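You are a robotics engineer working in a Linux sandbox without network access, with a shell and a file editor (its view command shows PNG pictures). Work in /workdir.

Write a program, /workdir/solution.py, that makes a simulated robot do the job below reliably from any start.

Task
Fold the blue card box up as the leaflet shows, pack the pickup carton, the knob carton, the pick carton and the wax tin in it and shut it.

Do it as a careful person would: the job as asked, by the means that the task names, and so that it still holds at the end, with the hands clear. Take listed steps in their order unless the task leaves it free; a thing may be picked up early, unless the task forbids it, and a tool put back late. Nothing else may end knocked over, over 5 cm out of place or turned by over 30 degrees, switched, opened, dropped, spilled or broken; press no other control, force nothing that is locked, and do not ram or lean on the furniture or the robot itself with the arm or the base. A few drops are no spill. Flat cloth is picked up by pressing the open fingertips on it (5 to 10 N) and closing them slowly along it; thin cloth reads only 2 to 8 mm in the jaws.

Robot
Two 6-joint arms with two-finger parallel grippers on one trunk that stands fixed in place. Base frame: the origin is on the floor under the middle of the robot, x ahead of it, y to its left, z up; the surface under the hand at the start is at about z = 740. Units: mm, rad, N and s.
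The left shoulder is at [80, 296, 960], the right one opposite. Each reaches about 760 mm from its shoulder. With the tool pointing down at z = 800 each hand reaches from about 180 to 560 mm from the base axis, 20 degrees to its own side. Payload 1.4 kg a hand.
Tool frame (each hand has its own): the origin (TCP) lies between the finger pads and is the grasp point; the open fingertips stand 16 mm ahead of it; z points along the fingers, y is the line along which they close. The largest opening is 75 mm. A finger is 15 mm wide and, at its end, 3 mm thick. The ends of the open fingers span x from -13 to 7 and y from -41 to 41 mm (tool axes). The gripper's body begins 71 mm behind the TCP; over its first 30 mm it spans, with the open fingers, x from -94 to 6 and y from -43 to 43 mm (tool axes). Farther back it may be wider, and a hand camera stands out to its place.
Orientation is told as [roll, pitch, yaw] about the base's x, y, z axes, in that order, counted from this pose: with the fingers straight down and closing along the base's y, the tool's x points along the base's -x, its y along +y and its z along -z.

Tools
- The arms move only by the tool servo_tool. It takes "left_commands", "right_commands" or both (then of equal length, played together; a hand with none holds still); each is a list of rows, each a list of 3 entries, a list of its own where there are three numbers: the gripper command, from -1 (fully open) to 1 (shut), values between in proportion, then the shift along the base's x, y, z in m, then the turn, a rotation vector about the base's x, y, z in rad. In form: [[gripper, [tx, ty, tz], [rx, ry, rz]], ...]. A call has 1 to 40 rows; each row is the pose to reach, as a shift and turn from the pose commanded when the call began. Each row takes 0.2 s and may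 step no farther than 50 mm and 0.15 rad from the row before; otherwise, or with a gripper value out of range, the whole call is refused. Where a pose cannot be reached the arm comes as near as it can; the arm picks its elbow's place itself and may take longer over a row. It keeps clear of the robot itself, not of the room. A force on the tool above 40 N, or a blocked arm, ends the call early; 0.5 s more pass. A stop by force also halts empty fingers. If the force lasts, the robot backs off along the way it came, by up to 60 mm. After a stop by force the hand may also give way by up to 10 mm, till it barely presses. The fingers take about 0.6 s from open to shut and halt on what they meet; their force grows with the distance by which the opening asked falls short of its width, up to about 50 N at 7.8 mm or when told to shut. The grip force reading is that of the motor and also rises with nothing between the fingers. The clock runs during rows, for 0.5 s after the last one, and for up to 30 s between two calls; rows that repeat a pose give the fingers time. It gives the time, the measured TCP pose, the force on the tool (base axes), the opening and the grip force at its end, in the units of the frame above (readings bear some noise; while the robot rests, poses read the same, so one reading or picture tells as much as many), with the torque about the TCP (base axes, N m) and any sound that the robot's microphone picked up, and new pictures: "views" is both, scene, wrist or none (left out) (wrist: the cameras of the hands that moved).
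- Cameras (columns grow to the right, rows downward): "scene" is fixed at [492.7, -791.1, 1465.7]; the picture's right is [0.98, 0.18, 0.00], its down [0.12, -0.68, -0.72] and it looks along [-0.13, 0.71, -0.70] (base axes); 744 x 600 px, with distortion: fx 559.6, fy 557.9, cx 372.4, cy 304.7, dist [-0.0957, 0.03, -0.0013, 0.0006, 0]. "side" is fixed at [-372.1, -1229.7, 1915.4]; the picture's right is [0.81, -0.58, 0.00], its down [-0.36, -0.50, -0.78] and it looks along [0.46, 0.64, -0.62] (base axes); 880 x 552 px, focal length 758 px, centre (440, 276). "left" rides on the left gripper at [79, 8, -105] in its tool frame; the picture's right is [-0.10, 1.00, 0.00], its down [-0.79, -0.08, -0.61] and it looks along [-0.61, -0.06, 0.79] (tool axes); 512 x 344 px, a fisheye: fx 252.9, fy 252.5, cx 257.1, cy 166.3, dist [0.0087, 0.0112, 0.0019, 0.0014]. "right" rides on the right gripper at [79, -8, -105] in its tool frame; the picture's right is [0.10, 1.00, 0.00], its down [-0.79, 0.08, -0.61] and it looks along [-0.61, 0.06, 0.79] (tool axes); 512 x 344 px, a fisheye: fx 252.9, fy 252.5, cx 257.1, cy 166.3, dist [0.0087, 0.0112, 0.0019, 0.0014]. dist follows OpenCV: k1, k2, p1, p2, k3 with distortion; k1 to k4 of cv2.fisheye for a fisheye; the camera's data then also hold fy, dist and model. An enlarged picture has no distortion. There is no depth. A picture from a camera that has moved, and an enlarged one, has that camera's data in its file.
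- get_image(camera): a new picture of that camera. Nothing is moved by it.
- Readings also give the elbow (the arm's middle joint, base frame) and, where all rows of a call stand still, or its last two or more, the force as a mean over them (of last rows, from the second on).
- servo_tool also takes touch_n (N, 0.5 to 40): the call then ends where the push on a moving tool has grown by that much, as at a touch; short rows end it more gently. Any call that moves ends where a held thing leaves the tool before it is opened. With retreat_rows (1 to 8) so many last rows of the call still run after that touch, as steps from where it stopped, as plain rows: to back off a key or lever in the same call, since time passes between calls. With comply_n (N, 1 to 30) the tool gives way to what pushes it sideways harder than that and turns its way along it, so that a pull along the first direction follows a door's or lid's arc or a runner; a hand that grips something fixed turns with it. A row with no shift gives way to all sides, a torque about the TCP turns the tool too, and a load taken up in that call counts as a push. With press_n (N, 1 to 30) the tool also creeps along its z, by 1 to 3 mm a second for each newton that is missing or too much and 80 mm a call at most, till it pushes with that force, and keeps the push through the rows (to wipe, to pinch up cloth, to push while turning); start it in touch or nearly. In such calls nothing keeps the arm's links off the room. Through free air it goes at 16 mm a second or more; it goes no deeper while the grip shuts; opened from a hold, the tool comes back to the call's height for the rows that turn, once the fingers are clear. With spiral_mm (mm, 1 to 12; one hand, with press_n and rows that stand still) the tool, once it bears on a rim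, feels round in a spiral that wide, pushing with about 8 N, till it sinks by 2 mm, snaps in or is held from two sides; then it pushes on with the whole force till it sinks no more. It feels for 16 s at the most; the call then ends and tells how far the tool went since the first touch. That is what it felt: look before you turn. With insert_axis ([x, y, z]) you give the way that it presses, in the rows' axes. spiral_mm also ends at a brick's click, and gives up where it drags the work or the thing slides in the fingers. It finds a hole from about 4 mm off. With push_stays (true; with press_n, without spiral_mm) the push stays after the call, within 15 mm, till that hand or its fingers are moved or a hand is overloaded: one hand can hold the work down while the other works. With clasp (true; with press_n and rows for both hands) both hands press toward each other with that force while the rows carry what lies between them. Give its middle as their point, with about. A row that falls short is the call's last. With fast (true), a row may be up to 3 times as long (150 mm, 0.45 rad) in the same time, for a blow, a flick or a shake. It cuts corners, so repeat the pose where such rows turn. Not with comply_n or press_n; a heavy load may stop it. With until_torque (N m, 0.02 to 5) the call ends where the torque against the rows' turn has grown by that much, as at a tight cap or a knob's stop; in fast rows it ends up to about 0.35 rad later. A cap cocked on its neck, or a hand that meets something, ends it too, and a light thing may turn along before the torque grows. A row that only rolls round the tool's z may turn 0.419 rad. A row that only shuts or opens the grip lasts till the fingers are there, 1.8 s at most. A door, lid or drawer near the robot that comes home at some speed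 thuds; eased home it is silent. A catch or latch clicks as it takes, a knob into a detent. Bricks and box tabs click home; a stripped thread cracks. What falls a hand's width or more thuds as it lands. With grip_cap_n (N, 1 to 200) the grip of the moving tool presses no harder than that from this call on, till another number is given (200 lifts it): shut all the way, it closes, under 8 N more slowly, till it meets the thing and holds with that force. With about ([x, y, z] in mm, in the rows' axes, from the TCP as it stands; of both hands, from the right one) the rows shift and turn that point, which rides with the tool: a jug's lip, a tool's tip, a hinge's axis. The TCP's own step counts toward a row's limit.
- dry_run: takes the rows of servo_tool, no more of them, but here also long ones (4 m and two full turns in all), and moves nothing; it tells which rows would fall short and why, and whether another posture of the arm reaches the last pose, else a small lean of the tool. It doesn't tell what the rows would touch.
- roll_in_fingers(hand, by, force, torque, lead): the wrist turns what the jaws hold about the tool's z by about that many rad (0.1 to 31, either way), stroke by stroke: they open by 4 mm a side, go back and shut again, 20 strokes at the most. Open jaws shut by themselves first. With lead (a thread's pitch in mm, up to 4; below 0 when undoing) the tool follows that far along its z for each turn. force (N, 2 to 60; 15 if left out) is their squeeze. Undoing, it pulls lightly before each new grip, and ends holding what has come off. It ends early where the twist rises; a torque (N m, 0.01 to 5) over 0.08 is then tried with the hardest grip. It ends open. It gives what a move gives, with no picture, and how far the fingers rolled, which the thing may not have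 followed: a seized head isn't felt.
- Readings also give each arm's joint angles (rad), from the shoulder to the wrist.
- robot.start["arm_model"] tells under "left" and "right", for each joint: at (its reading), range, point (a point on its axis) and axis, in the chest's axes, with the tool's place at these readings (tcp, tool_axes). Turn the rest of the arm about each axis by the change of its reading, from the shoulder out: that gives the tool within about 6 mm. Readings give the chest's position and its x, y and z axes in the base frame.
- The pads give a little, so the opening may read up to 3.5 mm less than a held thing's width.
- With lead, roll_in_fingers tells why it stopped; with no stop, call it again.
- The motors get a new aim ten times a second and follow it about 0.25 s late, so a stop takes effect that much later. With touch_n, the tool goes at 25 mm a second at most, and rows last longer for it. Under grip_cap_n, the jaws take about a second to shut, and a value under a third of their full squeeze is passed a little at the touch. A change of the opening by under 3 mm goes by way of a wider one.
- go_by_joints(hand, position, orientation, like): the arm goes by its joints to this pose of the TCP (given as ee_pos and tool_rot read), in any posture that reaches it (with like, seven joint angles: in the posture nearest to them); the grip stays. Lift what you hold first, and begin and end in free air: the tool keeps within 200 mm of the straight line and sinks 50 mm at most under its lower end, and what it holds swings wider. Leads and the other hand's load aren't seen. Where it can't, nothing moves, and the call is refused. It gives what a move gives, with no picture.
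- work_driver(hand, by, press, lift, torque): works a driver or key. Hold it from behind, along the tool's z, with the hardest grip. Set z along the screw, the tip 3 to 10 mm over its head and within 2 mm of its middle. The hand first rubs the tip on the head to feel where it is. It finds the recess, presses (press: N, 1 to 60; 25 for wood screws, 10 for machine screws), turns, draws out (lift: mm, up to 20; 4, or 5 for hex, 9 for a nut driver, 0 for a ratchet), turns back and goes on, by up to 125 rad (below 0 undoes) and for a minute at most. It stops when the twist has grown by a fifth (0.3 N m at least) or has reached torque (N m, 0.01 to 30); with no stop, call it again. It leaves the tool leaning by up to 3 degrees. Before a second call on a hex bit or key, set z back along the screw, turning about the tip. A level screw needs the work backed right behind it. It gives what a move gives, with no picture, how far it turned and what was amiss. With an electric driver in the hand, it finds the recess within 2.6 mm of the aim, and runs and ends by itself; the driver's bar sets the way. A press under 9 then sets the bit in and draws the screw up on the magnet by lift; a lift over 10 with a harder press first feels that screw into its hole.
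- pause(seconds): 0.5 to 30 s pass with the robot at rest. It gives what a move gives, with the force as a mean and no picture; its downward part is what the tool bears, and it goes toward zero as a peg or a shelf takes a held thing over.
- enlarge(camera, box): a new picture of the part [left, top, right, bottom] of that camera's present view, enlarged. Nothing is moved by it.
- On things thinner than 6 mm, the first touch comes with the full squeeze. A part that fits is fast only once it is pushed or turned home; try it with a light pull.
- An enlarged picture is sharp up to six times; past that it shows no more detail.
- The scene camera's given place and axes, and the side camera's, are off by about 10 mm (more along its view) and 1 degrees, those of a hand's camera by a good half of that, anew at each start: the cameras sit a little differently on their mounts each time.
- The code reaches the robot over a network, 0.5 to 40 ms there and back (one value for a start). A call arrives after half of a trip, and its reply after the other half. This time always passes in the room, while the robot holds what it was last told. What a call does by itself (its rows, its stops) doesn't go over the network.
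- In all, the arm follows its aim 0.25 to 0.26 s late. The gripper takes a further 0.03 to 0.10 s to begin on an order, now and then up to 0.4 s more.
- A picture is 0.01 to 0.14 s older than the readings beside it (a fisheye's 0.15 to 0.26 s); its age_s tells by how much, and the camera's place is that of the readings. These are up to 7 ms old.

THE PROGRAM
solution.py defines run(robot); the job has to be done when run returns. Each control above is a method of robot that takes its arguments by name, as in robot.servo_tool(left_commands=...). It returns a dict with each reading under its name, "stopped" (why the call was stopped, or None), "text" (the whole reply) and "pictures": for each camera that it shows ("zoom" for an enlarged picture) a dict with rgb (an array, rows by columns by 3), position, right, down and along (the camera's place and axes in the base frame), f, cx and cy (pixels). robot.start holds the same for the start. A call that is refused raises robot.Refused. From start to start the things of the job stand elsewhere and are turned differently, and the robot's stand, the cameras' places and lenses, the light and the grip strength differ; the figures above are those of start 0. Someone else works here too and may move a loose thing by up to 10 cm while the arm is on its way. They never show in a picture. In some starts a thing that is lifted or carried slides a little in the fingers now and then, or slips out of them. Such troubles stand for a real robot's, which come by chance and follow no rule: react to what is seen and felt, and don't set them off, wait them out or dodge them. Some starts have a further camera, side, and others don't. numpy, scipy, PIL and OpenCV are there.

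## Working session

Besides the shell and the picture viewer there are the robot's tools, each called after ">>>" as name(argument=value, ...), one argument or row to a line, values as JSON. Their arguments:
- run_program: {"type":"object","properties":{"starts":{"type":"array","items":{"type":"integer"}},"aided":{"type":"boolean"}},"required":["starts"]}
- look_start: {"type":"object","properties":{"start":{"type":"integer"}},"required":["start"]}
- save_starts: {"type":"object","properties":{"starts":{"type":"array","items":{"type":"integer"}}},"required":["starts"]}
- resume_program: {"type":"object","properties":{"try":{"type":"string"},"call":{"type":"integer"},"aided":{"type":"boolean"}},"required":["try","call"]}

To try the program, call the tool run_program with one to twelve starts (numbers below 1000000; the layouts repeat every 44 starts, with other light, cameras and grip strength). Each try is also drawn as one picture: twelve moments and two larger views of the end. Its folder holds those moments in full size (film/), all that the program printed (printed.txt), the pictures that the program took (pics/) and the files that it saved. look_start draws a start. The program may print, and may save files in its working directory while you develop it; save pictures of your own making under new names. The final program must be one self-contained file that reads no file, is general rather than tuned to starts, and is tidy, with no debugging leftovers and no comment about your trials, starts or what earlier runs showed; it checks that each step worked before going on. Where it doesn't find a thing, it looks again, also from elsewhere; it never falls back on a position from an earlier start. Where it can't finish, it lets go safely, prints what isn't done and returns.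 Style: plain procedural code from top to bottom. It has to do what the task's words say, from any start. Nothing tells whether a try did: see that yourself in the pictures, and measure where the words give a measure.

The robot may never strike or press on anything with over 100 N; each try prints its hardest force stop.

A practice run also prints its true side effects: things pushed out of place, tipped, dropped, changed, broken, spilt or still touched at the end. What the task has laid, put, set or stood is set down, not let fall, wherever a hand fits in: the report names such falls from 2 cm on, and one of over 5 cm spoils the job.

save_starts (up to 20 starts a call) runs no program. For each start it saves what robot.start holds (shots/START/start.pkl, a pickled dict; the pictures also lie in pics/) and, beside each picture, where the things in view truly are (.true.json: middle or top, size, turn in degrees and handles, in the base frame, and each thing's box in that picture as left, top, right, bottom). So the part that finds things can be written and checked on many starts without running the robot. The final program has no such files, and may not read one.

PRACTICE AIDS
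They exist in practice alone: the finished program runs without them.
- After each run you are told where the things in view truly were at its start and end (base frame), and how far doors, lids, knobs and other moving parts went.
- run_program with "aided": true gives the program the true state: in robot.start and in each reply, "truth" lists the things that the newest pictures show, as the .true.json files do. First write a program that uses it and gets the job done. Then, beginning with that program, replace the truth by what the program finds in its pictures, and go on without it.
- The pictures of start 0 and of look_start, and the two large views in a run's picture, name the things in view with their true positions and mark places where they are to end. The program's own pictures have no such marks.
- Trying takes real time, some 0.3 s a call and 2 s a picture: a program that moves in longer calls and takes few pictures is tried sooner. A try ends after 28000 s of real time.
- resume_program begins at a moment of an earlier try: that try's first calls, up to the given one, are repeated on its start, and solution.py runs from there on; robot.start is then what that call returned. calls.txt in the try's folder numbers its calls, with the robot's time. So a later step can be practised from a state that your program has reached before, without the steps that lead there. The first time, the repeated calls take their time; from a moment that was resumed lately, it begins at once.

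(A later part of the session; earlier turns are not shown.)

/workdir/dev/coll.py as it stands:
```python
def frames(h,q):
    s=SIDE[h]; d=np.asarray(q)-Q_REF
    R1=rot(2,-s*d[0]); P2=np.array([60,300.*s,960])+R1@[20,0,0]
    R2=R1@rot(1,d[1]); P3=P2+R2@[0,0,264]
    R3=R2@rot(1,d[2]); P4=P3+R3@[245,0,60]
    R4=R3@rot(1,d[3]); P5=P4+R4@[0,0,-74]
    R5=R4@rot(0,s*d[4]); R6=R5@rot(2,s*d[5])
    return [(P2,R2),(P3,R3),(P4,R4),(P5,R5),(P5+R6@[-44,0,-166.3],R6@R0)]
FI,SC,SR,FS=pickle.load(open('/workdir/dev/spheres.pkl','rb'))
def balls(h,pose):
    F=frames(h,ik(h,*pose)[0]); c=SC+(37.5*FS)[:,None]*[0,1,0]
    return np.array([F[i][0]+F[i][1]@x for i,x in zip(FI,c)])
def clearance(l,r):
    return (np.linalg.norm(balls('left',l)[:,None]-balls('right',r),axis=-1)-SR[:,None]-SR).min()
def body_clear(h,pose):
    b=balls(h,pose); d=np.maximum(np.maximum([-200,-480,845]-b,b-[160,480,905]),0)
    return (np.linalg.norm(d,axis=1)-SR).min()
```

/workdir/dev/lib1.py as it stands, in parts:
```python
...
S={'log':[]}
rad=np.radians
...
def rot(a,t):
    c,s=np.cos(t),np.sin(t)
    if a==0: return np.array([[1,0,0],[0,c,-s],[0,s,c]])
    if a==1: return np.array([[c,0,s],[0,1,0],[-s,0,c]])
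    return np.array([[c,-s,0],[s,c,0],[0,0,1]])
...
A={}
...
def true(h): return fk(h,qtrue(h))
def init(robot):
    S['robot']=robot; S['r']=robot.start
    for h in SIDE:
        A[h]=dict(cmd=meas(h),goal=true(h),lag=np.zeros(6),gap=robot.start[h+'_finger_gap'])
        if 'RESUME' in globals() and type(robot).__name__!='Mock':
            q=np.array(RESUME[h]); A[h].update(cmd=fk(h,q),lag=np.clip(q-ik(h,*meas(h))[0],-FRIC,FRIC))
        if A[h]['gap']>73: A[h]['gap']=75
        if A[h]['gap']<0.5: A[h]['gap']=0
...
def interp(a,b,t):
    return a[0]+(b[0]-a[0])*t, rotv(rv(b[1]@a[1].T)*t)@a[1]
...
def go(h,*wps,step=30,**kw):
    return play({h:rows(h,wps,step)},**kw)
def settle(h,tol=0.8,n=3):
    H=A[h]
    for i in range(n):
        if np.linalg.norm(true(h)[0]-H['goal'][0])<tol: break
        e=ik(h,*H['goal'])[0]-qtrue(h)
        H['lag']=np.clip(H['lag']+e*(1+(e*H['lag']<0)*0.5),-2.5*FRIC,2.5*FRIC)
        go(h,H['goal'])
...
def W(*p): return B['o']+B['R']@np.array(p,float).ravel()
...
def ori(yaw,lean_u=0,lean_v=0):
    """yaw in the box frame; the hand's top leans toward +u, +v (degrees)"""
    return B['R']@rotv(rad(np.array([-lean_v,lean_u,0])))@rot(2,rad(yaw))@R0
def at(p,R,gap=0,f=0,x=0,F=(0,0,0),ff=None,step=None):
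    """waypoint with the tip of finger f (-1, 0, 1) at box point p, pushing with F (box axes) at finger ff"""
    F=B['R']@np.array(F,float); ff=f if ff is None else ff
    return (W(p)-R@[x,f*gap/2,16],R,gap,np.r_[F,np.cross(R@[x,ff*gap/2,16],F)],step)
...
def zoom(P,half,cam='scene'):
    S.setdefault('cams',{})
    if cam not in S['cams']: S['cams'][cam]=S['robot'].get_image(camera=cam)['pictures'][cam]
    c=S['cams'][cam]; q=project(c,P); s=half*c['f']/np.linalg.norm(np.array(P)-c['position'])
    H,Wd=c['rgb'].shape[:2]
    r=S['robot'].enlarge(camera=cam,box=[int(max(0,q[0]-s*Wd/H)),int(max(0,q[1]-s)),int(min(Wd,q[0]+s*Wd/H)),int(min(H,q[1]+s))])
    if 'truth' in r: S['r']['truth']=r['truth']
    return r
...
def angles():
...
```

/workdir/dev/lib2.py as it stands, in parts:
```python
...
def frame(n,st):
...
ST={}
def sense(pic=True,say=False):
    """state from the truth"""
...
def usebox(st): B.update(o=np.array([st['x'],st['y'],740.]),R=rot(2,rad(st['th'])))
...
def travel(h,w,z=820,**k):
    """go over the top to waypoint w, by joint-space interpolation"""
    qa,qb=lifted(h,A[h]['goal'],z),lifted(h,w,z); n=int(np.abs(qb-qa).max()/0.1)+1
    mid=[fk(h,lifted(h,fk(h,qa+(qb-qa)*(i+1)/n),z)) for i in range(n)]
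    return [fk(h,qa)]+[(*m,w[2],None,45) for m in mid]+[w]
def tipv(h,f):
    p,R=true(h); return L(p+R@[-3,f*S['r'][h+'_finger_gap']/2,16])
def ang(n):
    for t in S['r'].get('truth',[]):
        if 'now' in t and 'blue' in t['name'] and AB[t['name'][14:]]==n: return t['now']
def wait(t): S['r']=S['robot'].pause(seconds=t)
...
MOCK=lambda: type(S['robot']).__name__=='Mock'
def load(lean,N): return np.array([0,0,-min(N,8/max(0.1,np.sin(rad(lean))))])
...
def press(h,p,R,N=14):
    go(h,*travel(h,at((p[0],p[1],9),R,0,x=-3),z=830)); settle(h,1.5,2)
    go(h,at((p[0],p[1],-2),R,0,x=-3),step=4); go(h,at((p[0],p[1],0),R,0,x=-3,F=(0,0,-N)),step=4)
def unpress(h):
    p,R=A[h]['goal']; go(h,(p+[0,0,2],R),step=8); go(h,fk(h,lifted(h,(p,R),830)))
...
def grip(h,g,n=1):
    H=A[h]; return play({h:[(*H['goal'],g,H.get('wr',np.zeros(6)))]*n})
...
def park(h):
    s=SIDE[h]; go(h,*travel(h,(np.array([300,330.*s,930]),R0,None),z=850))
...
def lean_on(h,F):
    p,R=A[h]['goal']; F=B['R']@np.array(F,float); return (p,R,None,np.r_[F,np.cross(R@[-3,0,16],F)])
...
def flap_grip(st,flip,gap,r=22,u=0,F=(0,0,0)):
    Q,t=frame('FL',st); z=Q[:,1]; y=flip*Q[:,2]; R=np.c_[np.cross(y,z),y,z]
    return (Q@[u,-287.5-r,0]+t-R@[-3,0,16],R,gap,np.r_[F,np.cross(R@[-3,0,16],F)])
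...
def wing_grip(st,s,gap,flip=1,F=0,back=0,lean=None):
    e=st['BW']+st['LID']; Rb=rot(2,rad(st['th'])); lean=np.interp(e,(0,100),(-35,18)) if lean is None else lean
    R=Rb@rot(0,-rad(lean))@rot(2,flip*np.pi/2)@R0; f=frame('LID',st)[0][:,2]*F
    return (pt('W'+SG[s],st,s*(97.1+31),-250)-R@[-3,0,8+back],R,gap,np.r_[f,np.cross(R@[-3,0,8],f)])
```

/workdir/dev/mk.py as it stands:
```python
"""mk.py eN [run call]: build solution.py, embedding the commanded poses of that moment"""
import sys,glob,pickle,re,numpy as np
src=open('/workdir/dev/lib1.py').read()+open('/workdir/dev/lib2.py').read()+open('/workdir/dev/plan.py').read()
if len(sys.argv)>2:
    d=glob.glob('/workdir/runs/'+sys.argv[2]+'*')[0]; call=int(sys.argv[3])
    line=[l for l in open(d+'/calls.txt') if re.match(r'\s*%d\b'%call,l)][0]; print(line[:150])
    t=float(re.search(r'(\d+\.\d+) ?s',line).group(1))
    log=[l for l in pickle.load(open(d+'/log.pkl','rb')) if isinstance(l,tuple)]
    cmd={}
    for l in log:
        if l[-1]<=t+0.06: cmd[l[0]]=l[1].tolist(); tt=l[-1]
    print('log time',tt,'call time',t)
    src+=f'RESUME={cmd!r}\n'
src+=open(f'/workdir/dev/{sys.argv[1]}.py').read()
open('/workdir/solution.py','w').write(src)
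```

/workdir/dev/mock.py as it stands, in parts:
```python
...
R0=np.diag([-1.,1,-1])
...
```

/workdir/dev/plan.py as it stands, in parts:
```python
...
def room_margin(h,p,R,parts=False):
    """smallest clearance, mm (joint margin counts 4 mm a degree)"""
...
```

>>> resume_program(
  try="073_start0",
  call=444,
  aided=true,
)

```text
start 0: the program ran to its end; ended at 863 s after 27 calls; force stops 0; side effects: order box roll is still touched; order box left side is still touched; picture: runs/074_start0/film.png
truly, at the start (base frame, mm): blue card box middle [354.0, -99.0, 741.0], turned -155.0 degrees; pickup carton middle [388.0, 181.0, 753.0], turned -76.0 degrees; blue card box inside top [355.0, -100.0, 743.0], turned -155.0 degrees; knob carton middle [244.0, 146.0, 752.0], turned -35.0 degrees; pick carton middle [293.0, 256.0, 749.0], turned 123.0 degrees; wax tin middle [518.0, 220.0, 749.0], turned 92.0 degrees; blue card box right front ear middle [192.0, -56.0, 741.0], turned to -0.0 degrees (shut 90.0, open 0.0); blue card box right side middle [238.0, -153.0, 741.0], turned to -0.0 degrees (shut 90.0, open 0.0); blue card box front wall middle [308.0, -1.0, 741.0], turned to -0.0 degrees (shut 90.0, open 0.0); blue card box wall top middle [295.0, 26.0, 741.0], turned to 0.0 degrees (shut 90.0, open 0.0); new roller middle [338.0, 360.0, 758.0], turned -70.0 degrees; blue card box inner wall middle [283.0, 53.0, 741.0], turned to 0.0 degrees (shut 90.0, open 0.0); blue card box right back ear middle [284.0, -250.0, 741.0], turned to 0.0 degrees (shut 90.0, open 0.0); blue card box back wall middle [400.0, -196.0, 741.0], turned to -0.0 degrees (shut 90.0, open 0.0); crank middle [353.0, 485.0, 805.0], turned -90.0 degrees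; blue card box left front ear middle [424.0, 53.0, 741.0], turned to -0.0 degrees (shut 90.0, open 0.0)
truly, at the end (base frame, mm): blue card box middle [393.0, 11.0, 794.0], turned 173.0 degrees; pickup carton middle [388.0, 181.0, 753.0], turned -76.0 degrees; blue card box inside top [394.0, 9.0, 795.0], turned 173.0 degrees; knob carton middle [244.0, 146.0, 752.0], turned -35.0 degrees; pick carton middle [293.0, 256.0, 749.0], turned 123.0 degrees; wax tin middle [518.0, 220.0, 749.0], turned 92.0 degrees; blue card box left side middle [493.0, -1.0, 764.0], turned to 89.2 degrees (shut 90.0, open 0.0); blue card box inner wall middle [416.0, 83.0, 817.0], turned to 88.2 degrees (shut 90.0, open 0.0); blue card box wall top middle [430.0, 85.0, 839.0], turned to 91.1 degrees (shut 90.0, open 0.0); blue card box front wall middle [416.0, 90.0, 817.0], turned to 89.4 degrees (shut 90.0, open 0.0); blue card box left back ear middle [461.0, -70.0, 779.0], turned to 100.7 degrees (shut 90.0, open 0.0); blue card box right front ear middle [355.0, 94.0, 855.0], turned to 89.6 degrees (shut 90.0, open 0.0); blue card box back wall middle [382.0, -97.0, 796.0], turned to 4.6 degrees (shut 90.0, open 0.0); blue card box lid flap middle [378.0, -279.0, 824.0], turned to 82.7 degrees (shut 90.0, open 0.0); blue card box right side middle [321.0, 19.0, 870.0], turned to 89.5 degrees (shut 90.0, open 0.0); blue card box right back ear middle [337.0, -61.0, 855.0], turned to 91.2 degrees (shut 90.0, open 0.0)
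truly, parts that move: blue card box right front ear turns from 90 (shut) to 0 (open) degrees: -0 at the start, -0 to 89.6 on the way, 89.6 at the end; blue card box right side turns from 90 (shut) to 0 (open) degrees: -0 at the start, -0 to 89.5 on the way, 89.5 at the end; blue card box front wall turns from 90 (shut) to 0 (open) degrees: -0 at the start, -0 to 89.5 on the way, 89.4 at the end; blue card box wall top turns from 90 (shut) to 0 (open) degrees: 0 at the start, 0 to 92.8 on the way, 91.1 at the end; blue card box inner wall turns from 90 (shut) to 0 (open) degrees: 0 at the start, 0 to 88.2 on the way, 88.2 at the end; blue card box right back ear turns from 90 (shut) to 0 (open) degrees: 0 at the start, 0 to 161.9 on the way, 91.2 at the end; blue card box back wall turns from 90 (shut) to 0 (open) degrees: -0 at the start, -0.1 to 6.5 on the way, 4.6 at the end; blue card box left front ear turns from 90 (shut) to 0 (open) degrees: -0 at the start, -0 to 89.6 on the way, 89.6 at the end
plan 1.7312676977467802 2.5970413999147803 (60, 25) [-32.1 -55.7 -76.6] [-94.2  10.1  32.1]
pinch [-255.2   42.9] [0. 1.] 38.6 BWNone LID-3.6 FL82.6 W+None W-72.1 | box[ 0.  0. 22.] 0 t
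[25.  6.] [-225.2  107.2] [-2. -3.] 38.8 BWNone LID-3.4 FL82.6 W+None W-59.4 | box[ 0.  0. 52.] 0 t
[47. 13.] [-165.9  148.8] [-4. -3.] 38.6 BW4.5 LID-1.6 FLNone W+None W-71.2 | box[ 0.  0. 53.] 0 t
[70. 19.] [-88.  157.9] [-7. -2.] 38.7 BW4.5 LIDNone FLNone W+None W-72.2 | box[ 0.  0. 53.] 0 t
TEXT right hand out of reach, approached as far as the arm can: row 2 (row 2: the arm would meet the other arm; short by 4.0 mm and 0.0
[87. 23.] [-77.8 156.1] [-7. -2.] 38.6 BW4.5 LIDNone FLNone W+None W-72.2 | box[ 0.  0. 53.] 0 t
free [-395.6  189. ] [ 1. -1.] 0.0 BW4.6 LIDNone FL82.7 W+None W-None | box[ 0.  0. 54.] 0 t
real 70.0116958618164
```

```bash
cd /workdir; python3 dev/mont.py last '*zoom' 4 400 0.75 -7::
```

```text
/workdir/runs/074_start0 7
```

View /tmp/m.png

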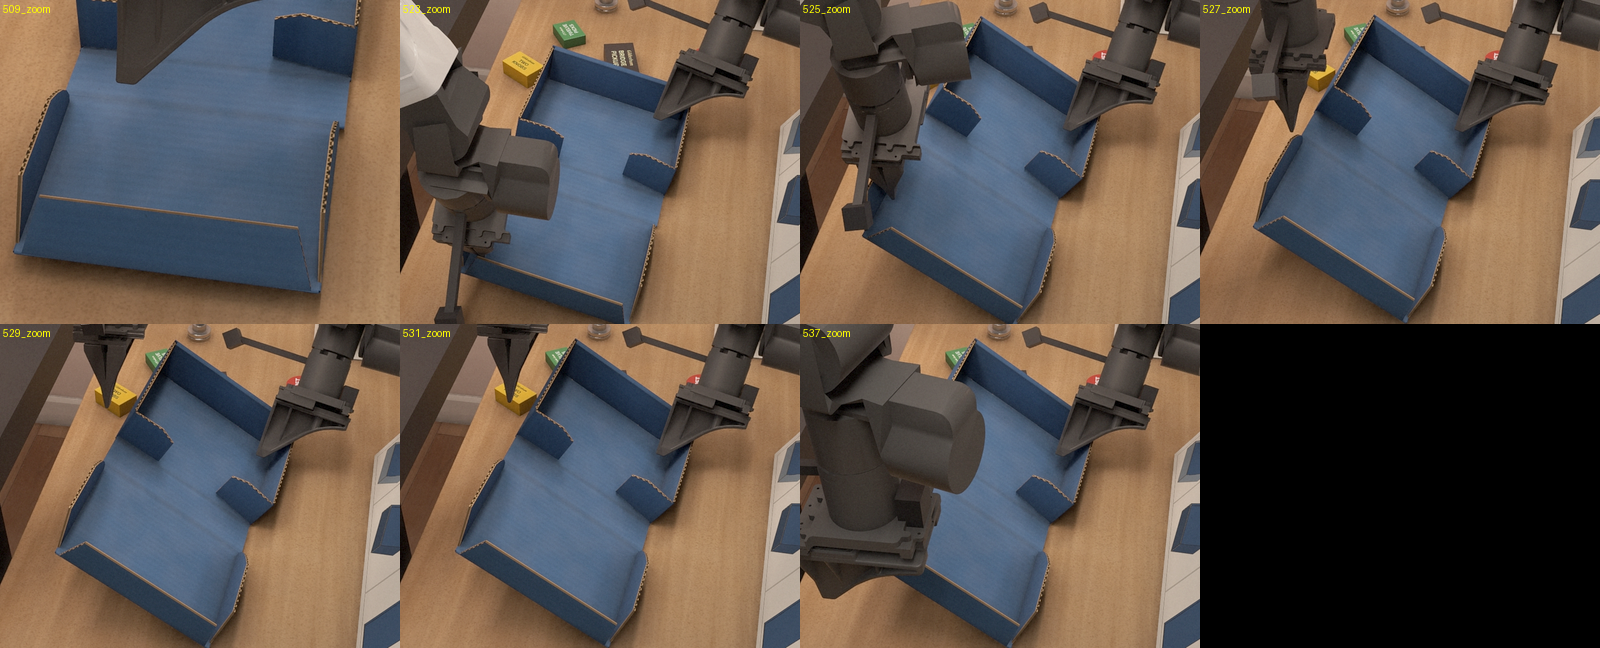

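```bash
cd /workdir; cat > dev/e25.py <<'E'
import time
def run(robot):
    init(robot); h='right'; st=sense(False); t0=time.time()
    if MOCK(): ST.update(x=385,y=2,th=1); park('right'); park('left'); press('left',(0,10),ori(0,0,28),12)
    ST.update({'FW':90,'WT':88,'IW':92,'FE+':90,'FE-':90,'S+':90,'S-':90,'BE+':100,'BE-':92,'W+':93,'FL':102,'W-':91,'BW':6.5,'LID':0}); st=dict(ST); usebox(st)
    def pr(i): sense(); print(i,tipv(h,0)[1:],np.round(S['r'][h+'_wrist_force'][1:]),S['r'][h+'_finger_force'],*[f'{n}{ang(n)}' for n in ('BW','LID','FL','W+','W-')],angles()[:22] if 'box' in angles() else '')
    K=np.array([(st['BW'],0),(30,6),(55,13),(80,20)])
    way=lambda a,b,n:[{**st,'BW':b_,'LID':l} for b_,l in np.linspace(a,b,n)[1:]]
    A['left']['wr']=lean_on('left',(0,0,-12))[3]; unpress('left'); press('left',(0,0),ori(0,0,40),11)
    go(h,*travel(h,wing_grip(st,-1,24,back=55),z=830),wing_grip(st,-1,24)); settle(h,1.5,2); grip(h,1.2,5); pr('pinch')
    for i in range(3):
        go(h,*[wing_grip(s,-1,1.2,F=1.5) for s in way(K[i],K[i+1],5)],step=12); pr(K[i+1])
    wait(2); go(h,*[wing_grip(s,-1,1.2) for s in way(K[-1],(42,8),7)],step=15); s={**st,'BW':42,'LID':8}
    grip(h,24,3); go(h,wing_grip(s,-1,24,back=70)); park(h); pr('free'); print('real',time.time()-t0)
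E
python3 dev/mk.py e25 073 444; python3 dev/mock.py | grep -E 'plan|mock|tight|LIMIT|Error|flip'
```

```text
444 820.0 s enlarge

log time 819.9 call time 820.0
mock ok 25 calls 46 s
tight (call: arms, body) {21: (-25, 71), 22: (-2, 78)}
```

```bash
cd /workdir; sed -i 's/(30,6),(55,13),(80,20)\]/(25,5),(45,10),(66,15)]/; s/(42,8)/(36,6)/; s/:42,.LID.:8/:36,"LID":6/' dev/e25.py; python3 dev/mk.py e25 073 444; python3 dev/mock.py | grep -E 'plan|mock|tight|LIMIT|Error|flip'
```

```text
444 820.0 s enlarge

log time 819.9 call time 820.0
mock ok 25 calls 46 s
tight (call: arms, body) {}
```

>>> resume_program(
  try="073_start0",
  call=444,
  aided=true,
)

```text
start 0: the program ran to its end; ended at 856 s after 23 calls; force stops 0; side effects: order box front is still touched; order box roll is still touched; picture: runs/075_start0/film.png
truly, at the start (base frame, mm): blue card box middle [354.0, -99.0, 741.0], turned -155.0 degrees; pickup carton middle [388.0, 181.0, 753.0], turned -76.0 degrees; blue card box inside top [355.0, -100.0, 743.0], turned -155.0 degrees; knob carton middle [244.0, 146.0, 752.0], turned -35.0 degrees; pick carton middle [293.0, 256.0, 749.0], turned 123.0 degrees; wax tin middle [518.0, 220.0, 749.0], turned 92.0 degrees; blue card box right front ear middle [192.0, -56.0, 741.0], turned to -0.0 degrees (shut 90.0, open 0.0); blue card box right side middle [238.0, -153.0, 741.0], turned to -0.0 degrees (shut 90.0, open 0.0); blue card box front wall middle [308.0, -1.0, 741.0], turned to -0.0 degrees (shut 90.0, open 0.0); blue card box wall top middle [295.0, 26.0, 741.0], turned to 0.0 degrees (shut 90.0, open 0.0); new roller middle [338.0, 360.0, 758.0], turned -70.0 degrees; blue card box inner wall middle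 [283.0, 53.0, 741.0], turned to 0.0 degrees (shut 90.0, open 0.0); blue card box right back ear middle [284.0, -250.0, 741.0], turned to 0.0 degrees (shut 90.0, open 0.0); blue card box back wall middle [400.0, -196.0, 741.0], turned to -0.0 degrees (shut 90.0, open 0.0); crank middle [353.0, 485.0, 805.0], turned -90.0 degrees; blue card box left front ear middle [424.0, 53.0, 741.0], turned to -0.0 degrees (shut 90.0, open 0.0)
truly, at the end (base frame, mm): blue card box middle [390.0, 3.0, 741.0], turned 179.0 degrees; pickup carton middle [388.0, 181.0, 753.0], turned -76.0 degrees; blue card box inside top [390.0, 1.0, 743.0], turned 179.0 degrees; knob carton middle [244.0, 146.0, 752.0], turned -35.0 degrees; pick carton middle [293.0, 256.0, 749.0], turned 123.0 degrees; wax tin middle [518.0, 220.0, 749.0], turned 92.0 degrees; blue card box inner wall middle [392.0, 77.0, 768.0], turned to 86.7 degrees (shut 90.0, open 0.0); blue card box front wall middle [392.0, 84.0, 768.0], turned to 89.9 degrees (shut 90.0, open 0.0); blue card box wall top middle [392.0, 81.0, 794.0], turned to 92.5 degrees (shut 90.0, open 0.0); blue card box left front ear middle [464.0, 80.0, 768.0], turned to 89.6 degrees (shut 90.0, open 0.0); blue card box left side middle [492.0, 1.0, 768.0], turned to 89.6 degrees (shut 90.0, open 0.0); blue card box right side middle [288.0, 5.0, 768.0], turned to 89.6 degrees (shut 90.0, open 0.0); blue card box left back ear middle [461.0, -72.0, 768.0], turned to 100.6 degrees (shut 90.0, open 0.0); blue card box right back ear middle [316.0, -73.0, 768.0], turned to 91.5 degrees (shut 90.0, open 0.0); blue card box back wall middle [388.0, -104.0, 750.0], turned to 18.1 degrees (shut 90.0, open 0.0); blue card box lid flap middle [384.0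, -265.0, 821.0], turned to 102.0 degrees (shut 90.0, open 0.0)
truly, parts that move: blue card box right front ear turns from 90 (shut) to 0 (open) degrees: -0 at the start, -0 to 90 on the way, 89.6 at the end; blue card box right side turns from 90 (shut) to 0 (open) degrees: -0 at the start, -0 to 89.6 on the way, 89.6 at the end; blue card box front wall turns from 90 (shut) to 0 (open) degrees: -0 at the start, -0 to 90.5 on the way, 89.9 at the end; blue card box wall top turns from 90 (shut) to 0 (open) degrees: 0 at the start, 0 to 92.7 on the way, 92.5 at the end; blue card box inner wall turns from 90 (shut) to 0 (open) degrees: 0 at the start, 0 to 86.7 on the way, 86.7 at the end; blue card box right back ear turns from 90 (shut) to 0 (open) degrees: 0 at the start, 0 to 91.6 on the way, 91.5 at the end; blue card box back wall turns from 90 (shut) to 0 (open) degrees: -0 at the start, -0 to 57.4 on the way, 18.1 at the end; blue card box left front ear turns from 90 (shut) to 0 (open) degrees: -0 at the start, -0 to 90.2 on the way, 89.6 at the end
pinch [-239.7   42.4] [-2.  2.] 50.0 BWNone LIDNone FL102.1 W+None W-90.4 
[25.  5.] [-221.2  100.4] [-3. -4.] 50.3 BWNone LID-2.4 FL102.1 W+None W-89.8 | box[0. 0. 9.] 0 t6 W
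[45. 10.] [-186.6  143.4] [-6. -2.] 50.6 BWNone LID-1.2 FL102.1 W+None W-89.4 | box[ 0.  0. 11.] 0 t
[66. 15.] [-130.6  168.8] [-12.  -3.] 50.0 BW57.3 LIDNone FL102.1 W+None W-89.2 | box[0. 0. 8.] 0 t5 W
free [-334.7  172.9] [ 1. -1.] 0.0 BW18.1 LIDNone FL102.0 W+None W-None 
real 57.871195793151855
```

```bash
cd /workdir; python3 dev/mont.py last '*zoom' 3 400 0.75 -5::
```

```text
/workdir/runs/075_start0 5
```

View /tmp/m.png

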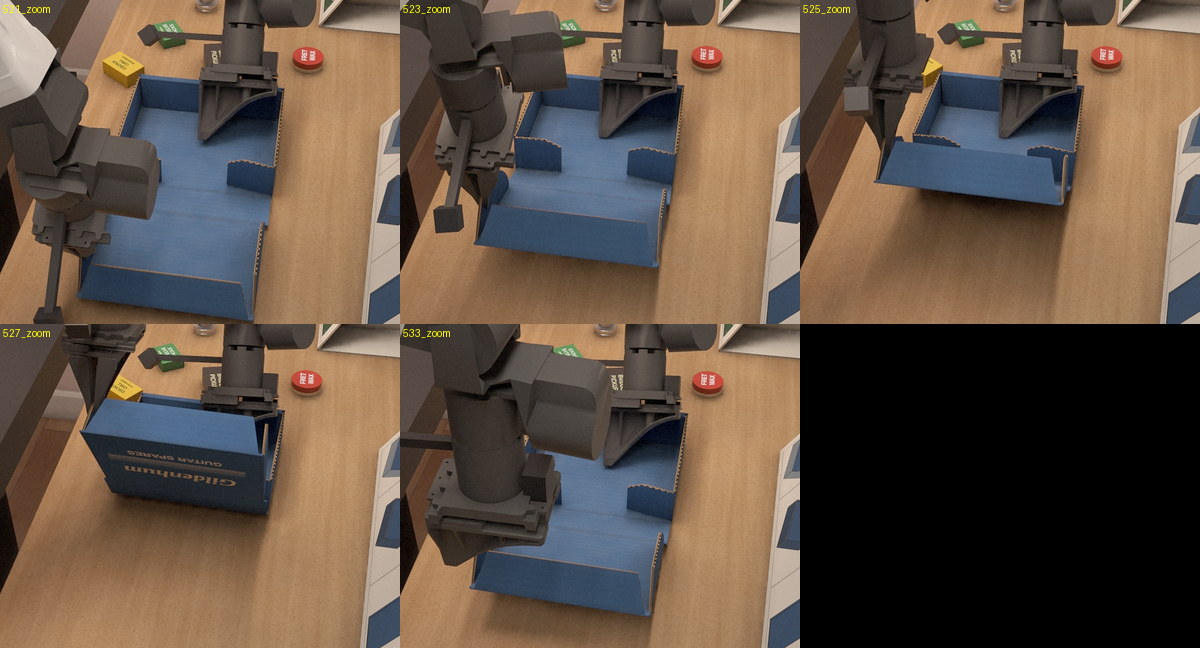

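```bash
cd /workdir; sed -i 's/lean=np.interp(e,(0,100),(-35,18)) if/lean=e-50 if/' dev/lib2.py; cat >> dev/lib2.py <<'E'
ITEM={'pickup carton':(46,26,(8,0),-90),'knob carton':(36,24,(64,5),-90),'wax tin':(47,19,(-52,-33),0),'pick carton':(38,18,(-52,28),0)}
def pack(h,name,x,y,yaw):
    w,ht,(u,v),py=ITEM[name]
    mk=lambda a,z,g:(np.array([x,y,740+z])-rot(2,rad(a))@R0@[-3,0,16],rot(2,rad(a))@R0,g)
    a=max((yaw,yaw+180),key=lambda a:room_margin(h,*mk(a,6,0)[:2],True)[0][0]); g=min(75,w+26)
    go(h,*travel(h,mk(a,60,g),z=830),mk(a,35,g)); settle(h); go(h,mk(a,6,g),step=10); grip(h,w-6,5); print(name,S['r'][h+'_finger_gap'],S['r'][h+'_finger_force'],end=' ')
    R=ori(py); go(h,*travel(h,at((u,v,85),R,w-6,x=-3),z=830),at((u,v,45),R,w-6,x=-3)); settle(h); go(h,at((u,v,7.5),R,w-6,x=-3),step=10)
    print(tipv(h,0)); grip(h,w+8,3); go(h,at((u,v,85),R,w+8,x=-3))
E
cat > dev/e26.py <<'E'
import time
def run(robot):
    init(robot); h='right'; st=sense(False); t0=time.time()
    if MOCK(): ST.update(x=385,y=2,th=1); park('right'); park('left'); press('left',(0,10),ori(0,0,28),12)
    ST.update({'FW':90,'WT':88,'IW':92,'FE+':90,'FE-':90,'S+':90,'S-':90,'BE+':100,'BE-':92,'W+':93,'FL':102,'W-':91,'BW':6.5,'LID':0}); st=dict(ST); usebox(st)
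    def pr(i): sense(); print(i,tipv(h,0)[1:],np.round(S['r'][h+'_wrist_force'][1:]),S['r'][h+'_finger_force'],*[f'{n}{ang(n)}' for n in ('BW','LID','FL','W-')],angles()[:26] if 'box' in angles() else '')
    K=np.array([(st['BW'],0),(40,5),(70,6)])
    way=lambda a,b,n:[{**st,'BW':b_,'LID':l} for b_,l in np.linspace(a,b,n)[1:]]
    A['left']['wr']=lean_on('left',(0,0,-12))[3]; go('left',lean_on('left',(0,0,-15)))
    go(h,*travel(h,wing_grip(st,-1,24,back=55),z=830),wing_grip(st,-1,24)); settle(h,1.5,2); grip(h,0,5)
    for i in range(2):
        go(h,*[wing_grip(s,-1,0,F=1.2) for s in way(K[i],K[i+1],6)],step=12); pr(K[i+1])
    wait(2); go(h,*[wing_grip(s,-1,0) for s in way(K[-1],(33,2),7)],step=15); s={**st,'BW':33,'LID':2}
    grip(h,24,3); go(h,wing_grip(s,-1,24,back=70)); p,R=A[h]['goal']; go(h,(p+[0,0,60],R)); go(h,*travel(h,(np.array([300,-400,1000.]),R0,0),z=900)); unpress('left'); pr('free')
    for n,a in (('knob carton',(244,146,-35)),('pickup carton',(388,181,-76)),('wax tin',(518,220,0)),('pick carton',(293,256,123))): pack('left',n,*a)
    park('left'); pr('packed'); print('real',time.time()-t0)
E
python3 dev/mk.py e26 073 444; python3 dev/mock.py | grep -E 'plan|mock|tight|LIMIT|Error|flip'; python3 - <<'E'
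import json
for t in json.load(open('/workdir/shots/0/pics/000_scene.true.json'))['things']:
    if 'carton' in t['name'] or 'tin' in t['name']: print(t)
E
```

```text
444 820.0 s enlarge

log time 819.9 call time 820.0
mock ok 74 calls 118 s
tight (call: arms, body) {14: (-21, 50), 15: (-12, 50), 22: (99, -1), 23: (99, 3), 24: (99, 1), 25: (99, 2), 26: (99, -5), 27: (99, -5), 28: (99, 4)}
{'name': 'pickup carton', 'centre': [388.0, 181.0, 753.0], 'size': [82.0, 46.0, 26.0], 'yaw': -76.0, 'tilt': 0, 'foot_top_z': [740.0, 766.0], 'box': [388, 215, 415, 247]}
{'name': 'knob carton', 'centre': [244.0, 146.0, 752.0], 'size': [56.0, 36.0, 24.0], 'yaw': -35.0, 'tilt': 0, 'foot_top_z': [740.0, 764.0], 'box': [316, 221, 346, 247]}
{'name': 'pick carton', 'centre': [293.0, 256.0, 749.0], 'size': [50.0, 38.0, 18.0], 'yaw': 123.0, 'tilt': 0, 'foot_top_z': [740.0, 758.0], 'box': [352, 199, 376, 219]}
{'name': 'wax tin', 'centre': [518.0, 220.0, 749.0], 'size': [47.0, 47.0, 19.0], 'yaw': 92.0, 'tilt': 0, 'foot_top_z': [740.0, 759.0], 'box': [452, 217, 474, 237]}
```

```bash
cd /workdir; sed -i 's/room_margin(h,\*mk(a,6,0)\[:2\],True)\[0\]\[0\])/room_margin(h,*mk(a,6,0)[:2])[0])/' dev/lib2.py; cat > /tmp/s.py <<'E'
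exec(open('/workdir/dev/lib1.py').read()+open('/workdir/dev/lib2.py').read()+open('/workdir/dev/plan.py').read()+open('/workdir/dev/coll.py').read())
for y in (2,-50,-100):
  for s in (-1,1):
    st={'x':385,'y':y,'th':1,'FW':90,'WT':88,'IW':92,'FE+':90,'FE-':90,'S+':90,'S-':90,'BE+':100,'BE-':92,'W+':93,'FL':102,'W-':91,'BW':6.5,'LID':0}; usebox(st)
    for flip in (1,-1):
      for top in (70,85):
        W_=[wing_grip({**st,'BW':b,'LID':b/12},s,0,flip) for b in (0,40,top)]
        m=min(room_margin('right',*w[:2])[0] for w in W_)
        if m<0: continue
        o=[]
        for yaw in (-135,-90,-45,0,45):
            w=at((0,10,3),ori(yaw,0,28),0,x=-3); o.append(round(min(clearance(w[:2],x[:2]) for x in W_)))
        print(y,s,flip,top,round(m),o)
E
python3 /tmp/s.py
```

```text
2 -1 1 70 7 [-41, -36, -12, 2, 17]
```

```bash
cd /workdir; cat > /tmp/s.py <<'E'
exec(open('/workdir/dev/lib1.py').read()+open('/workdir/dev/lib2.py').read()+open('/workdir/dev/plan.py').read()+open('/workdir/dev/coll.py').read())
for x,y,th in ((385,2,0),(385,-80,0),(430,-80,0),(385,-80,-25),(385,-80,25)):
  for s in (-1,1):
    st={'x':x,'y':y,'th':th,'FW':90,'WT':88,'IW':92,'FE+':90,'FE-':90,'S+':90,'S-':90,'BE+':100,'BE-':92,'W+':93,'FL':102,'W-':91,'BW':6.5,'LID':0}; usebox(st)
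    for flip in (1,-1):
        W_=[wing_grip({**st,'BW':b,'LID':b/12},s,0,flip) for b in (0,40,70,85)]
        m=np.array([room_margin('right',*w[:2],True)[0] for w in W_])
        print(x,y,th,s,flip,m[:,0].round(),m[:,1:].min(0).round())
E
python3 /tmp/s.py
```

```text
385 2 0 -1 1 [  22.  141.    5. -100.] [ 74.  37. 266.]
385 2 0 -1 -1 [ 168.   48.  -95. -149.] [ 76.  18. 230.]
385 2 0 1 1 [  58.   77. -202. -546.] [181.  37. 110.]
385 2 0 1 -1 [ 124.   73. -105. -375.] [212.  18.  72.]
385 -80 0 -1 1 [-68. 133.  42. -26.] [ 74.  37. 268.]
385 -80 0 -1 -1 [ 134.  130.  -49. -122.] [ 76.  18. 236.]
385 -80 0 1 1 [  -4.   83.  -41. -215.] [202.  37. 108.]
385 -80 0 1 -1 [  48.   86.  -16. -137.] [226.  18.  73.]
430 -80 0 -1 1 [-48. 131.  37. -39.] [119.  37. 230.]
430 -80 0 -1 -1 [ 122.  126.  -29. -102.] [121.  18. 197.]
430 -80 0 1 1 [   5.   49. -149. -417.] [208.  37.  71.]
430 -80 0 1 -1 [ -22.   54.  -86. -295.] [213.  18.  35.]
385 -80 -25 -1 1 [ 12. 141.   3. -96.] [-39.  37. 292.]
385 -80 -25 -1 -1 [  58.  -60. -181. -209.] [-44.  18. 328.]
385 -80 -25 1 1 [  79.  128.  -47. -253.] [109.  37. 160.]
385 -80 -25 1 -1 [ 152.   35.  -81. -176.] [ 87.  18. 186.]
385 -80 25 -1 1 [-127.   26.   99.   57.] [ 59.  37. 132.]
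385 -80 25 -1 -1 [-26. 106.  95.   7.] [80. 18. 81.]
385 -80 25 1 1 [-401.    5.    0.  -78.] [191.  37. -11.]
385 -80 25 1 -1 [-612.  -54.   -5.  -82.] [225.  18. -33.]
```

```bash
cd /workdir; cat >> dev/lib2.py <<'E'
def lid_tip(st,flip,F=0,clear=0,u=0,d=20):
    """closed fingers behind the lid near its ridge"""
    e=st['BW']+st['LID']; Rb=rot(2,rad(st['th'])); Q,t=frame('LID',st); lean=np.interp(e,(10,60,110,180),(28,20,10,0))
    R=Rb@rot(0,rad(lean))@rot(2,0 if flip>0 else np.pi)@R0; fwd=np.cross(-R[:,2],Rb[:,0]); ridge=Q@[u,-287.5,0]+t
    if e+lean<100: tip=ridge+R[:,2]*d-fwd*(2+3.5+.18*d+clear)
    else: tip=Q@[u,-287.5+d,-1.5-clear-3.5*abs(np.sin(rad(e+lean)))]+t
    f=Q[:,2]*F+Rb[:,1]*F*np.interp(e,(20,70),(1.2,0))
    return (tip-R@[-3,0,16],R,0,np.r_[f,np.cross(R@[-3,0,16],f)])
E
cat > dev/e26.py <<'E'
import time
def run(robot):
    init(robot); h='right'; st=sense(False); t0=time.time()
    if MOCK(): ST.update(x=385,y=2,th=1); park('right'); park('left'); press('left',(0,10),ori(0,0,28),12)
    ST.update({'FW':90,'WT':88,'IW':92,'FE+':90,'FE-':90,'S+':90,'S-':90,'BE+':100,'BE-':92,'W+':93,'FL':102,'W-':91,'BW':6.5,'LID':0}); st=dict(ST); usebox(st)
    def pr(i): sense(); print(i,tipv(h,0)[1:],np.round(S['r'][h+'_wrist_force'][1:]),*[f'{n}{ang(n)}' for n in ('BW','LID','FL')],angles()[:26] if 'box' in angles() else '')
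    way=lambda a,b,n:[{**st,'BW':b_,'LID':l} for b_,l in np.linspace(a,b,n)[1:]]
    A['left']['wr']=lean_on('left',(0,0,-12))[3]; go('left',lean_on('left',(0,0,-15)))
    up=[{**st,'BW':b,'LID':b/12,'FL':102-b/3} for b in np.linspace(6,47,9)]; u=-30; flip=1
    go(h,*travel(h,flap_grip(st,flip,30,r=75,u=u),z=830),flap_grip(st,flip,30,u=u)); settle(h,1.5,2); grip(h,0,5)
    go(h,*[flap_grip(s,flip,0,u=u,F=frame('LID',s)[0][:,2]*1.2) for s in up[1:]],step=12); wait(2); pr('up')
    back=[{**st,'BW':b,'LID':1} for b in (32,24,16)]
    go(h,*[flap_grip(s,flip,0,u=u) for s in back],step=12); grip(h,30,3); go(h,flap_grip(back[-1],flip,30,r=75,u=u)); grip(h,0,3); pr('free')
    K=np.array([(13,0),(45,8),(70,15),(86,24)])
    a=lid_tip({**st,'BW':13},flip,0,10,u=u); go(h,*travel(h,(a[0]+[0,0,90],a[1],0),z=870),a); settle(h,2,1)
    for i in range(3):
        go(h,*[lid_tip(s,flip,1.2,u=u) for s in way(K[i],K[i+1],6)],step=15); pr(K[i+1])
    wait(2); go(h,*[lid_tip(s,flip,0,c,u=u) for s,c in zip(way(K[-1],(34,6),7),np.linspace(0,15,6))],step=20)
    p,R=A[h]['goal']; go(h,(p+[0,-10,70],R)); go(h,*travel(h,(np.array([300,-400,1000.]),R0,0),z=960)); unpress('left'); pr('free')
    for n,a in (('knob carton',(244,146,-35)),('pickup carton',(388,181,-76)),('wax tin',(518,220,0)),('pick carton',(293,256,123))): pack('left',n,*a)
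    park('left'); pr('packed'); print('real',time.time()-t0)
E
python3 dev/mk.py e26 073 444; python3 dev/mock.py | grep -E 'plan|mock|tight|LIMIT|Error|flip'
```

```text
444 820.0 s enlarge

log time 819.9 call time 820.0
LIMIT right [ 355.4 -192.8  919.2] [ 33.8  42.3  73.5  93.2 125.4  42.9] -0.09
mock FAILED at call 13
tight (call: arms, body) {}
```

```bash
cd /workdir; sed -i "s/'FL':102-b\/3} for b in np.linspace(6,47,9)/'FL':102-b\/2.5} for b in np.linspace(6,44,9)/" dev/e26.py; python3 dev/mk.py e26 073 444; python3 dev/mock.py | grep -E 'plan|mock|tight|LIMIT|Error|flip'
```

```text
444 820.0 s enlarge

log time 819.9 call time 820.0
mock ok 80 calls 126 s
tight (call: arms, body) {22: (1, 50), 28: (99, -1), 29: (99, 3), 30: (99, 1), 31: (99, 2), 32: (99, -5), 33: (99, -5), 34: (99, 4)}
```

>>> resume_program(
  try="073_start0",
  call=444,
  aided=true,
)

```text
start 0: the program ran to its end; ended at 944 s after 81 calls; force stops 0; side effects: wax tin was let fall 3 cm into its place; picture: runs/076_start0/film.png
truly, at the start (base frame, mm): blue card box middle [354.0, -99.0, 741.0], turned -155.0 degrees; pickup carton middle [388.0, 181.0, 753.0], turned -76.0 degrees; blue card box inside top [355.0, -100.0, 743.0], turned -155.0 degrees; knob carton middle [244.0, 146.0, 752.0], turned -35.0 degrees; pick carton middle [293.0, 256.0, 749.0], turned 123.0 degrees; wax tin middle [518.0, 220.0, 749.0], turned 92.0 degrees; blue card box right front ear middle [192.0, -56.0, 741.0], turned to -0.0 degrees (shut 90.0, open 0.0); blue card box right side middle [238.0, -153.0, 741.0], turned to -0.0 degrees (shut 90.0, open 0.0); blue card box front wall middle [308.0, -1.0, 741.0], turned to -0.0 degrees (shut 90.0, open 0.0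); blue card box wall top middle [295.0, 26.0, 741.0], turned to 0.0 degrees (shut 90.0, open 0.0); new roller middle [338.0, 360.0, 758.0], turned -70.0 degrees; blue card box inner wall middle [283.0, 53.0, 741.0], turned to 0.0 degrees (shut 90.0, open 0.0); blue card box right back ear middle [284.0, -250.0, 741.0], turned to 0.0 degrees (shut 90.0, open 0.0); blue card box back wall middle [400.0, -196.0, 741.0], turned to -0.0 degrees (shut 90.0, open 0.0); crank middle [353.0, 485.0, 805.0], turned -90.0 degrees; blue card box left front ear middle [424.0, 53.0, 741.0], turned to -0.0 degrees (shut 90.0, open 0.0)
truly, at the end (base frame, mm): blue card box middle [391.0, 3.0, 741.0], turned -179.0 degrees; pickup carton middle [393.0, 2.0, 756.0], turned -89.0 degrees; blue card box inside top [391.0, 1.0, 743.0], turned -179.0 degrees; knob carton middle [451.0, 9.0, 755.0], turned -89.0 degrees; pick carton middle [333.0, 30.0, 752.0], turned -180.0 degrees; wax tin middle [512.0, 227.0, 749.0], turned 100.0 degrees; new roller middle [338.0, 360.0, 758.0], turned -70.0 degrees; crank middle [353.0, 485.0, 805.0], turned -90.0 degrees; red thumb nut middle [353.0, 520.0, 813.0], turned -90.0 degrees; small black nut middle [376.0, 487.0, 779.0], turned -90.0 degrees; white spacer middle [353.0, 520.0, 802.0], turned -93.0 degrees; blue card box lid flap middle [395.0, -220.0, 886.0], turned to 102.6 degrees (shut 90.0, open 0.0); brass guide roller middle [376.0, 487.0, 767.0], turned -90.0 degrees; rusty roller middle [353.0, 520.0, 778.0], turned -90.0 degrees; small black nut middle [376.0, 553.0, 779.0], turned -90.0 degrees; blue card box right lid wing middle [298.0, -171.0, 841.0], turned to 90.6 degrees (shut 90.0, open 0.0)
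truly, parts that move: blue card box right front ear turns from 90 (shut) to 0 (open) degrees: -0 at the start, -0 to 89.6 on the way, 89.6 at the end; blue card box right side turns from 90 (shut) to 0 (open) degrees: -0 at the start, -0 to 89.5 on the way, 89.5 at the end; blue card box front wall turns from 90 (shut) to 0 (open) degrees: -0 at the start, -0 to 89.5 on the way, 89.5 at the end; blue card box wall top turns from 90 (shut) to 0 (open) degrees: 0 at the start, 0 to 92.7 on the way, 92.6 at the end; blue card box inner wall turns from 90 (shut) to 0 (open) degrees: 0 at the start, 0 to 86.6 on the way, 86.6 at the end; blue card box right back ear turns from 90 (shut) to 0 (open) degrees: 0 at the start, 0 to 91.6 on the way, 91.5 at the end; blue card box back wall turns from 90 (shut) to 0 (open) degrees: -0 at the start, -0 to 90.5 on the way, 38 at the end; blue card box left front ear turns from 90 (shut) to 0 (open) degrees: -0 at the start, -0 to 89.6 on the way, 89.6 at the end
up [-207.8  166.5] [-5. -1.] BWNone LID11.3 FL83.2 
free [-242.4  126.7] [ 0. -2.] BWNone LIDNone FL102.6 
[45  8] [-215.6  143. ] [-2. -1.] BWNone LID12.7 FL102.6 
[70 15] [-114.9  183.9] [-4. -3.] BW72.9 LID10.5 FL102.6 
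[86 24] [-46.1 181. ] [-5. -2.] BW90.5 LID15.2 FL102.6 
free [-399.9  243.2] [-1.  1.] BW38.9 LID2.4 FLNone 
knob carton 35.5 30.3 [64.   4.2  6.7]
pickup carton 45.8 30.1 [8.1 1.  8.1]
wax tin 46.0 29.5 TEXT stopped in row 8 (left hand): the held thing left the tool; the commanded pose is now the measured one
[-51.4 -34.1   6.8]
pick carton 36.6 29.0 [-52.1  27.5   6.6]
packed [-400.6  243. ] [1. 0.] BWNone LID2.1 FL102.6 
real 145.24980902671814
```

```bash
cd /workdir; python3 dev/mont.py last '*zoom' 4 400 0.75 -7::
```

```text
/workdir/runs/076_start0 7
```

View /tmp/m.png

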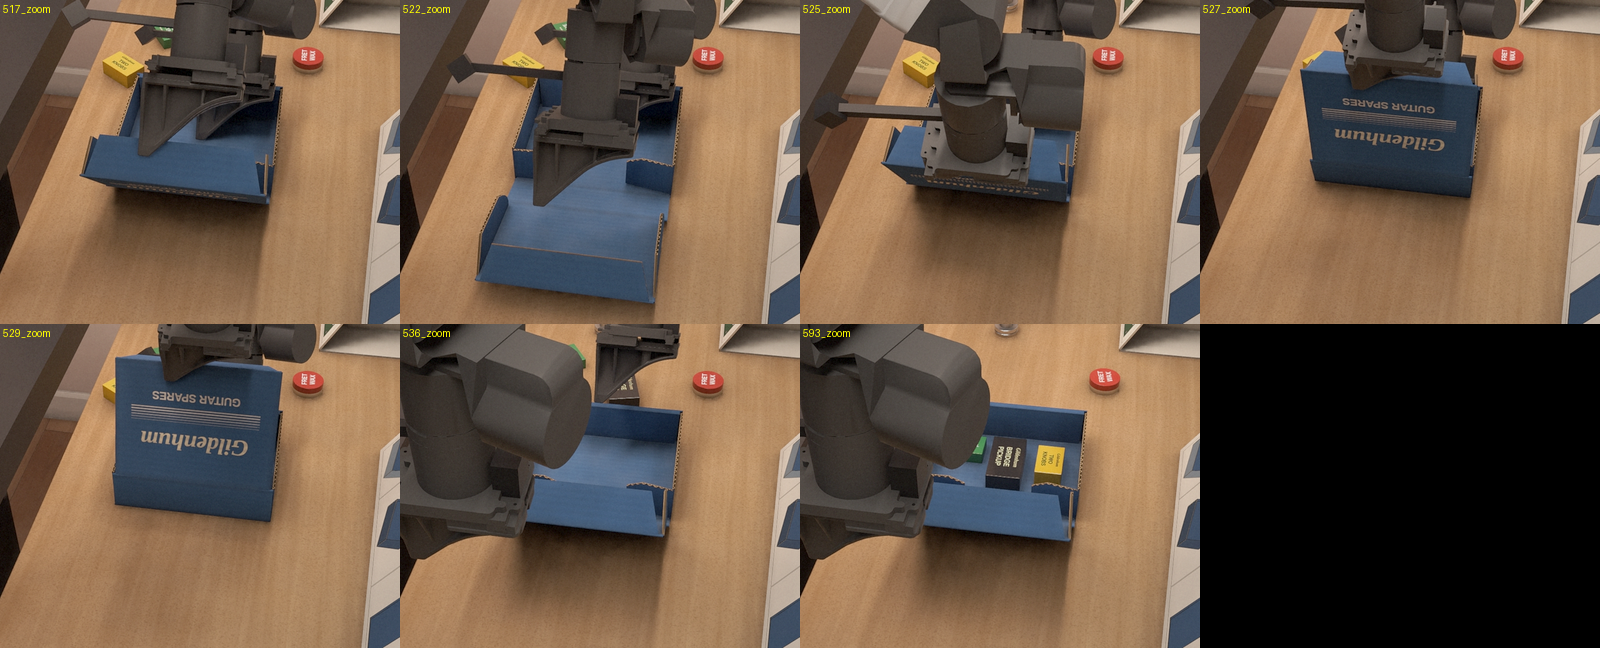

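```bash
cd /workdir; cat > dev/e27.py <<'E'
import time
def run(robot):
    init(robot); h='right'; st=sense(False); t0=time.time()
    if MOCK(): ST.update(x=391,y=3,th=1); park('left'); go(h,*travel(h,(np.array([300,-400,1000.]),R0,0),z=960))
    ST.update({'x':391,'y':3,'th':1,'FW':90,'WT':88,'IW':92,'FE+':90,'FE-':90,'S+':90,'S-':90,'BE+':100,'BE-':92,'W+':93,'FL':102,'W-':91,'BW':38,'LID':2}); st=dict(ST); usebox(st)
    def pr(i): sense(); print(i,tipv(h,0)[1:],np.round(S['r'][h+'_wrist_force'][1:]),*[f'{n}{ang(n)}' for n in ('BW','LID','FL')],angles()[:26] if 'box' in angles() else '')
    way=lambda a,b,n:[{**st,'BW':b_,'LID':l} for b_,l in np.linspace(a,b,n)[1:]]
    pack('left','wax tin',512,227,0)
    l='left'; R=ori(20,0,35); go(l,*travel(l,at((2,0,36),R,0,x=-3),z=830)); settle(l,1.5,2); go(l,at((2,0,25),R,0,x=-3),step=4); go(l,at((2,0,27),R,0,x=-3,F=(0,0,-12)),step=4)
    K=np.array([(38,2),(70,10),(89,22),(90,45),(90,65),(90,78),(90,90)]); u=-20; flip=1
    a=lid_tip(st,flip,0,12,u=u); go(h,*travel(h,(a[0]+[0,-10,70],a[1],0),z=940),a); settle(h,2,1)
    for i in range(6):
        go(h,*[lid_tip(s,flip,1.2 if i<2 else 1.6,u=u) for s in way(K[i],K[i+1],6)],step=12); pr(K[i+1])
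        if i==1:
            p,R=A[l]['goal']; go(l,(p+[0,0,2],R),step=8); go(l,(p+[0,70,60],R),(p+[0,220,90],R)); pr('left off')
    s={**st,'BW':90,'LID':90}
    for F in (5,12): go(h,lid_tip(s,flip,F,u=u),step=6); pr(F)
    go(h,lid_tip(s,flip,0,u=u),lid_tip(s,flip,0,20,u=u),lid_tip(s,flip,0,90,u=u),step=8); wait(3); pr('off'); zoom(W(0,40,50),110); print(angles(),time.time()-t0)
E
tail -1 runs/076_start0/calls.txt; python3 dev/mk.py e27 076 525; python3 dev/mock.py | grep -E 'plan|mock|tight|LIMIT|Error|flip'
```

```text
525 943.6 s enlarge
525 943.6 s enlarge

log time 943.6 call time 943.6
LIMIT right [367.1  54.2 902.1] [45.1 63.4 25.9 91.2 88.9 44.6] -0.06
mock FAILED at call 33
tight (call: arms, body) {}
```

```bash
cd /workdir; sed -i 's/(10,60,110,180),(28,20,10,0)/(10,60,110,180),(28,20,16,12)/' dev/lib2.py; python3 dev/mk.py e27 076 525; python3 dev/mock.py | grep -E 'plan|mock|tight|LIMIT|Error|flip'
```

```text
525 943.6 s enlarge

log time 943.6 call time 943.6
mock ok 33 calls 55 s
tight (call: arms, body) {}
```

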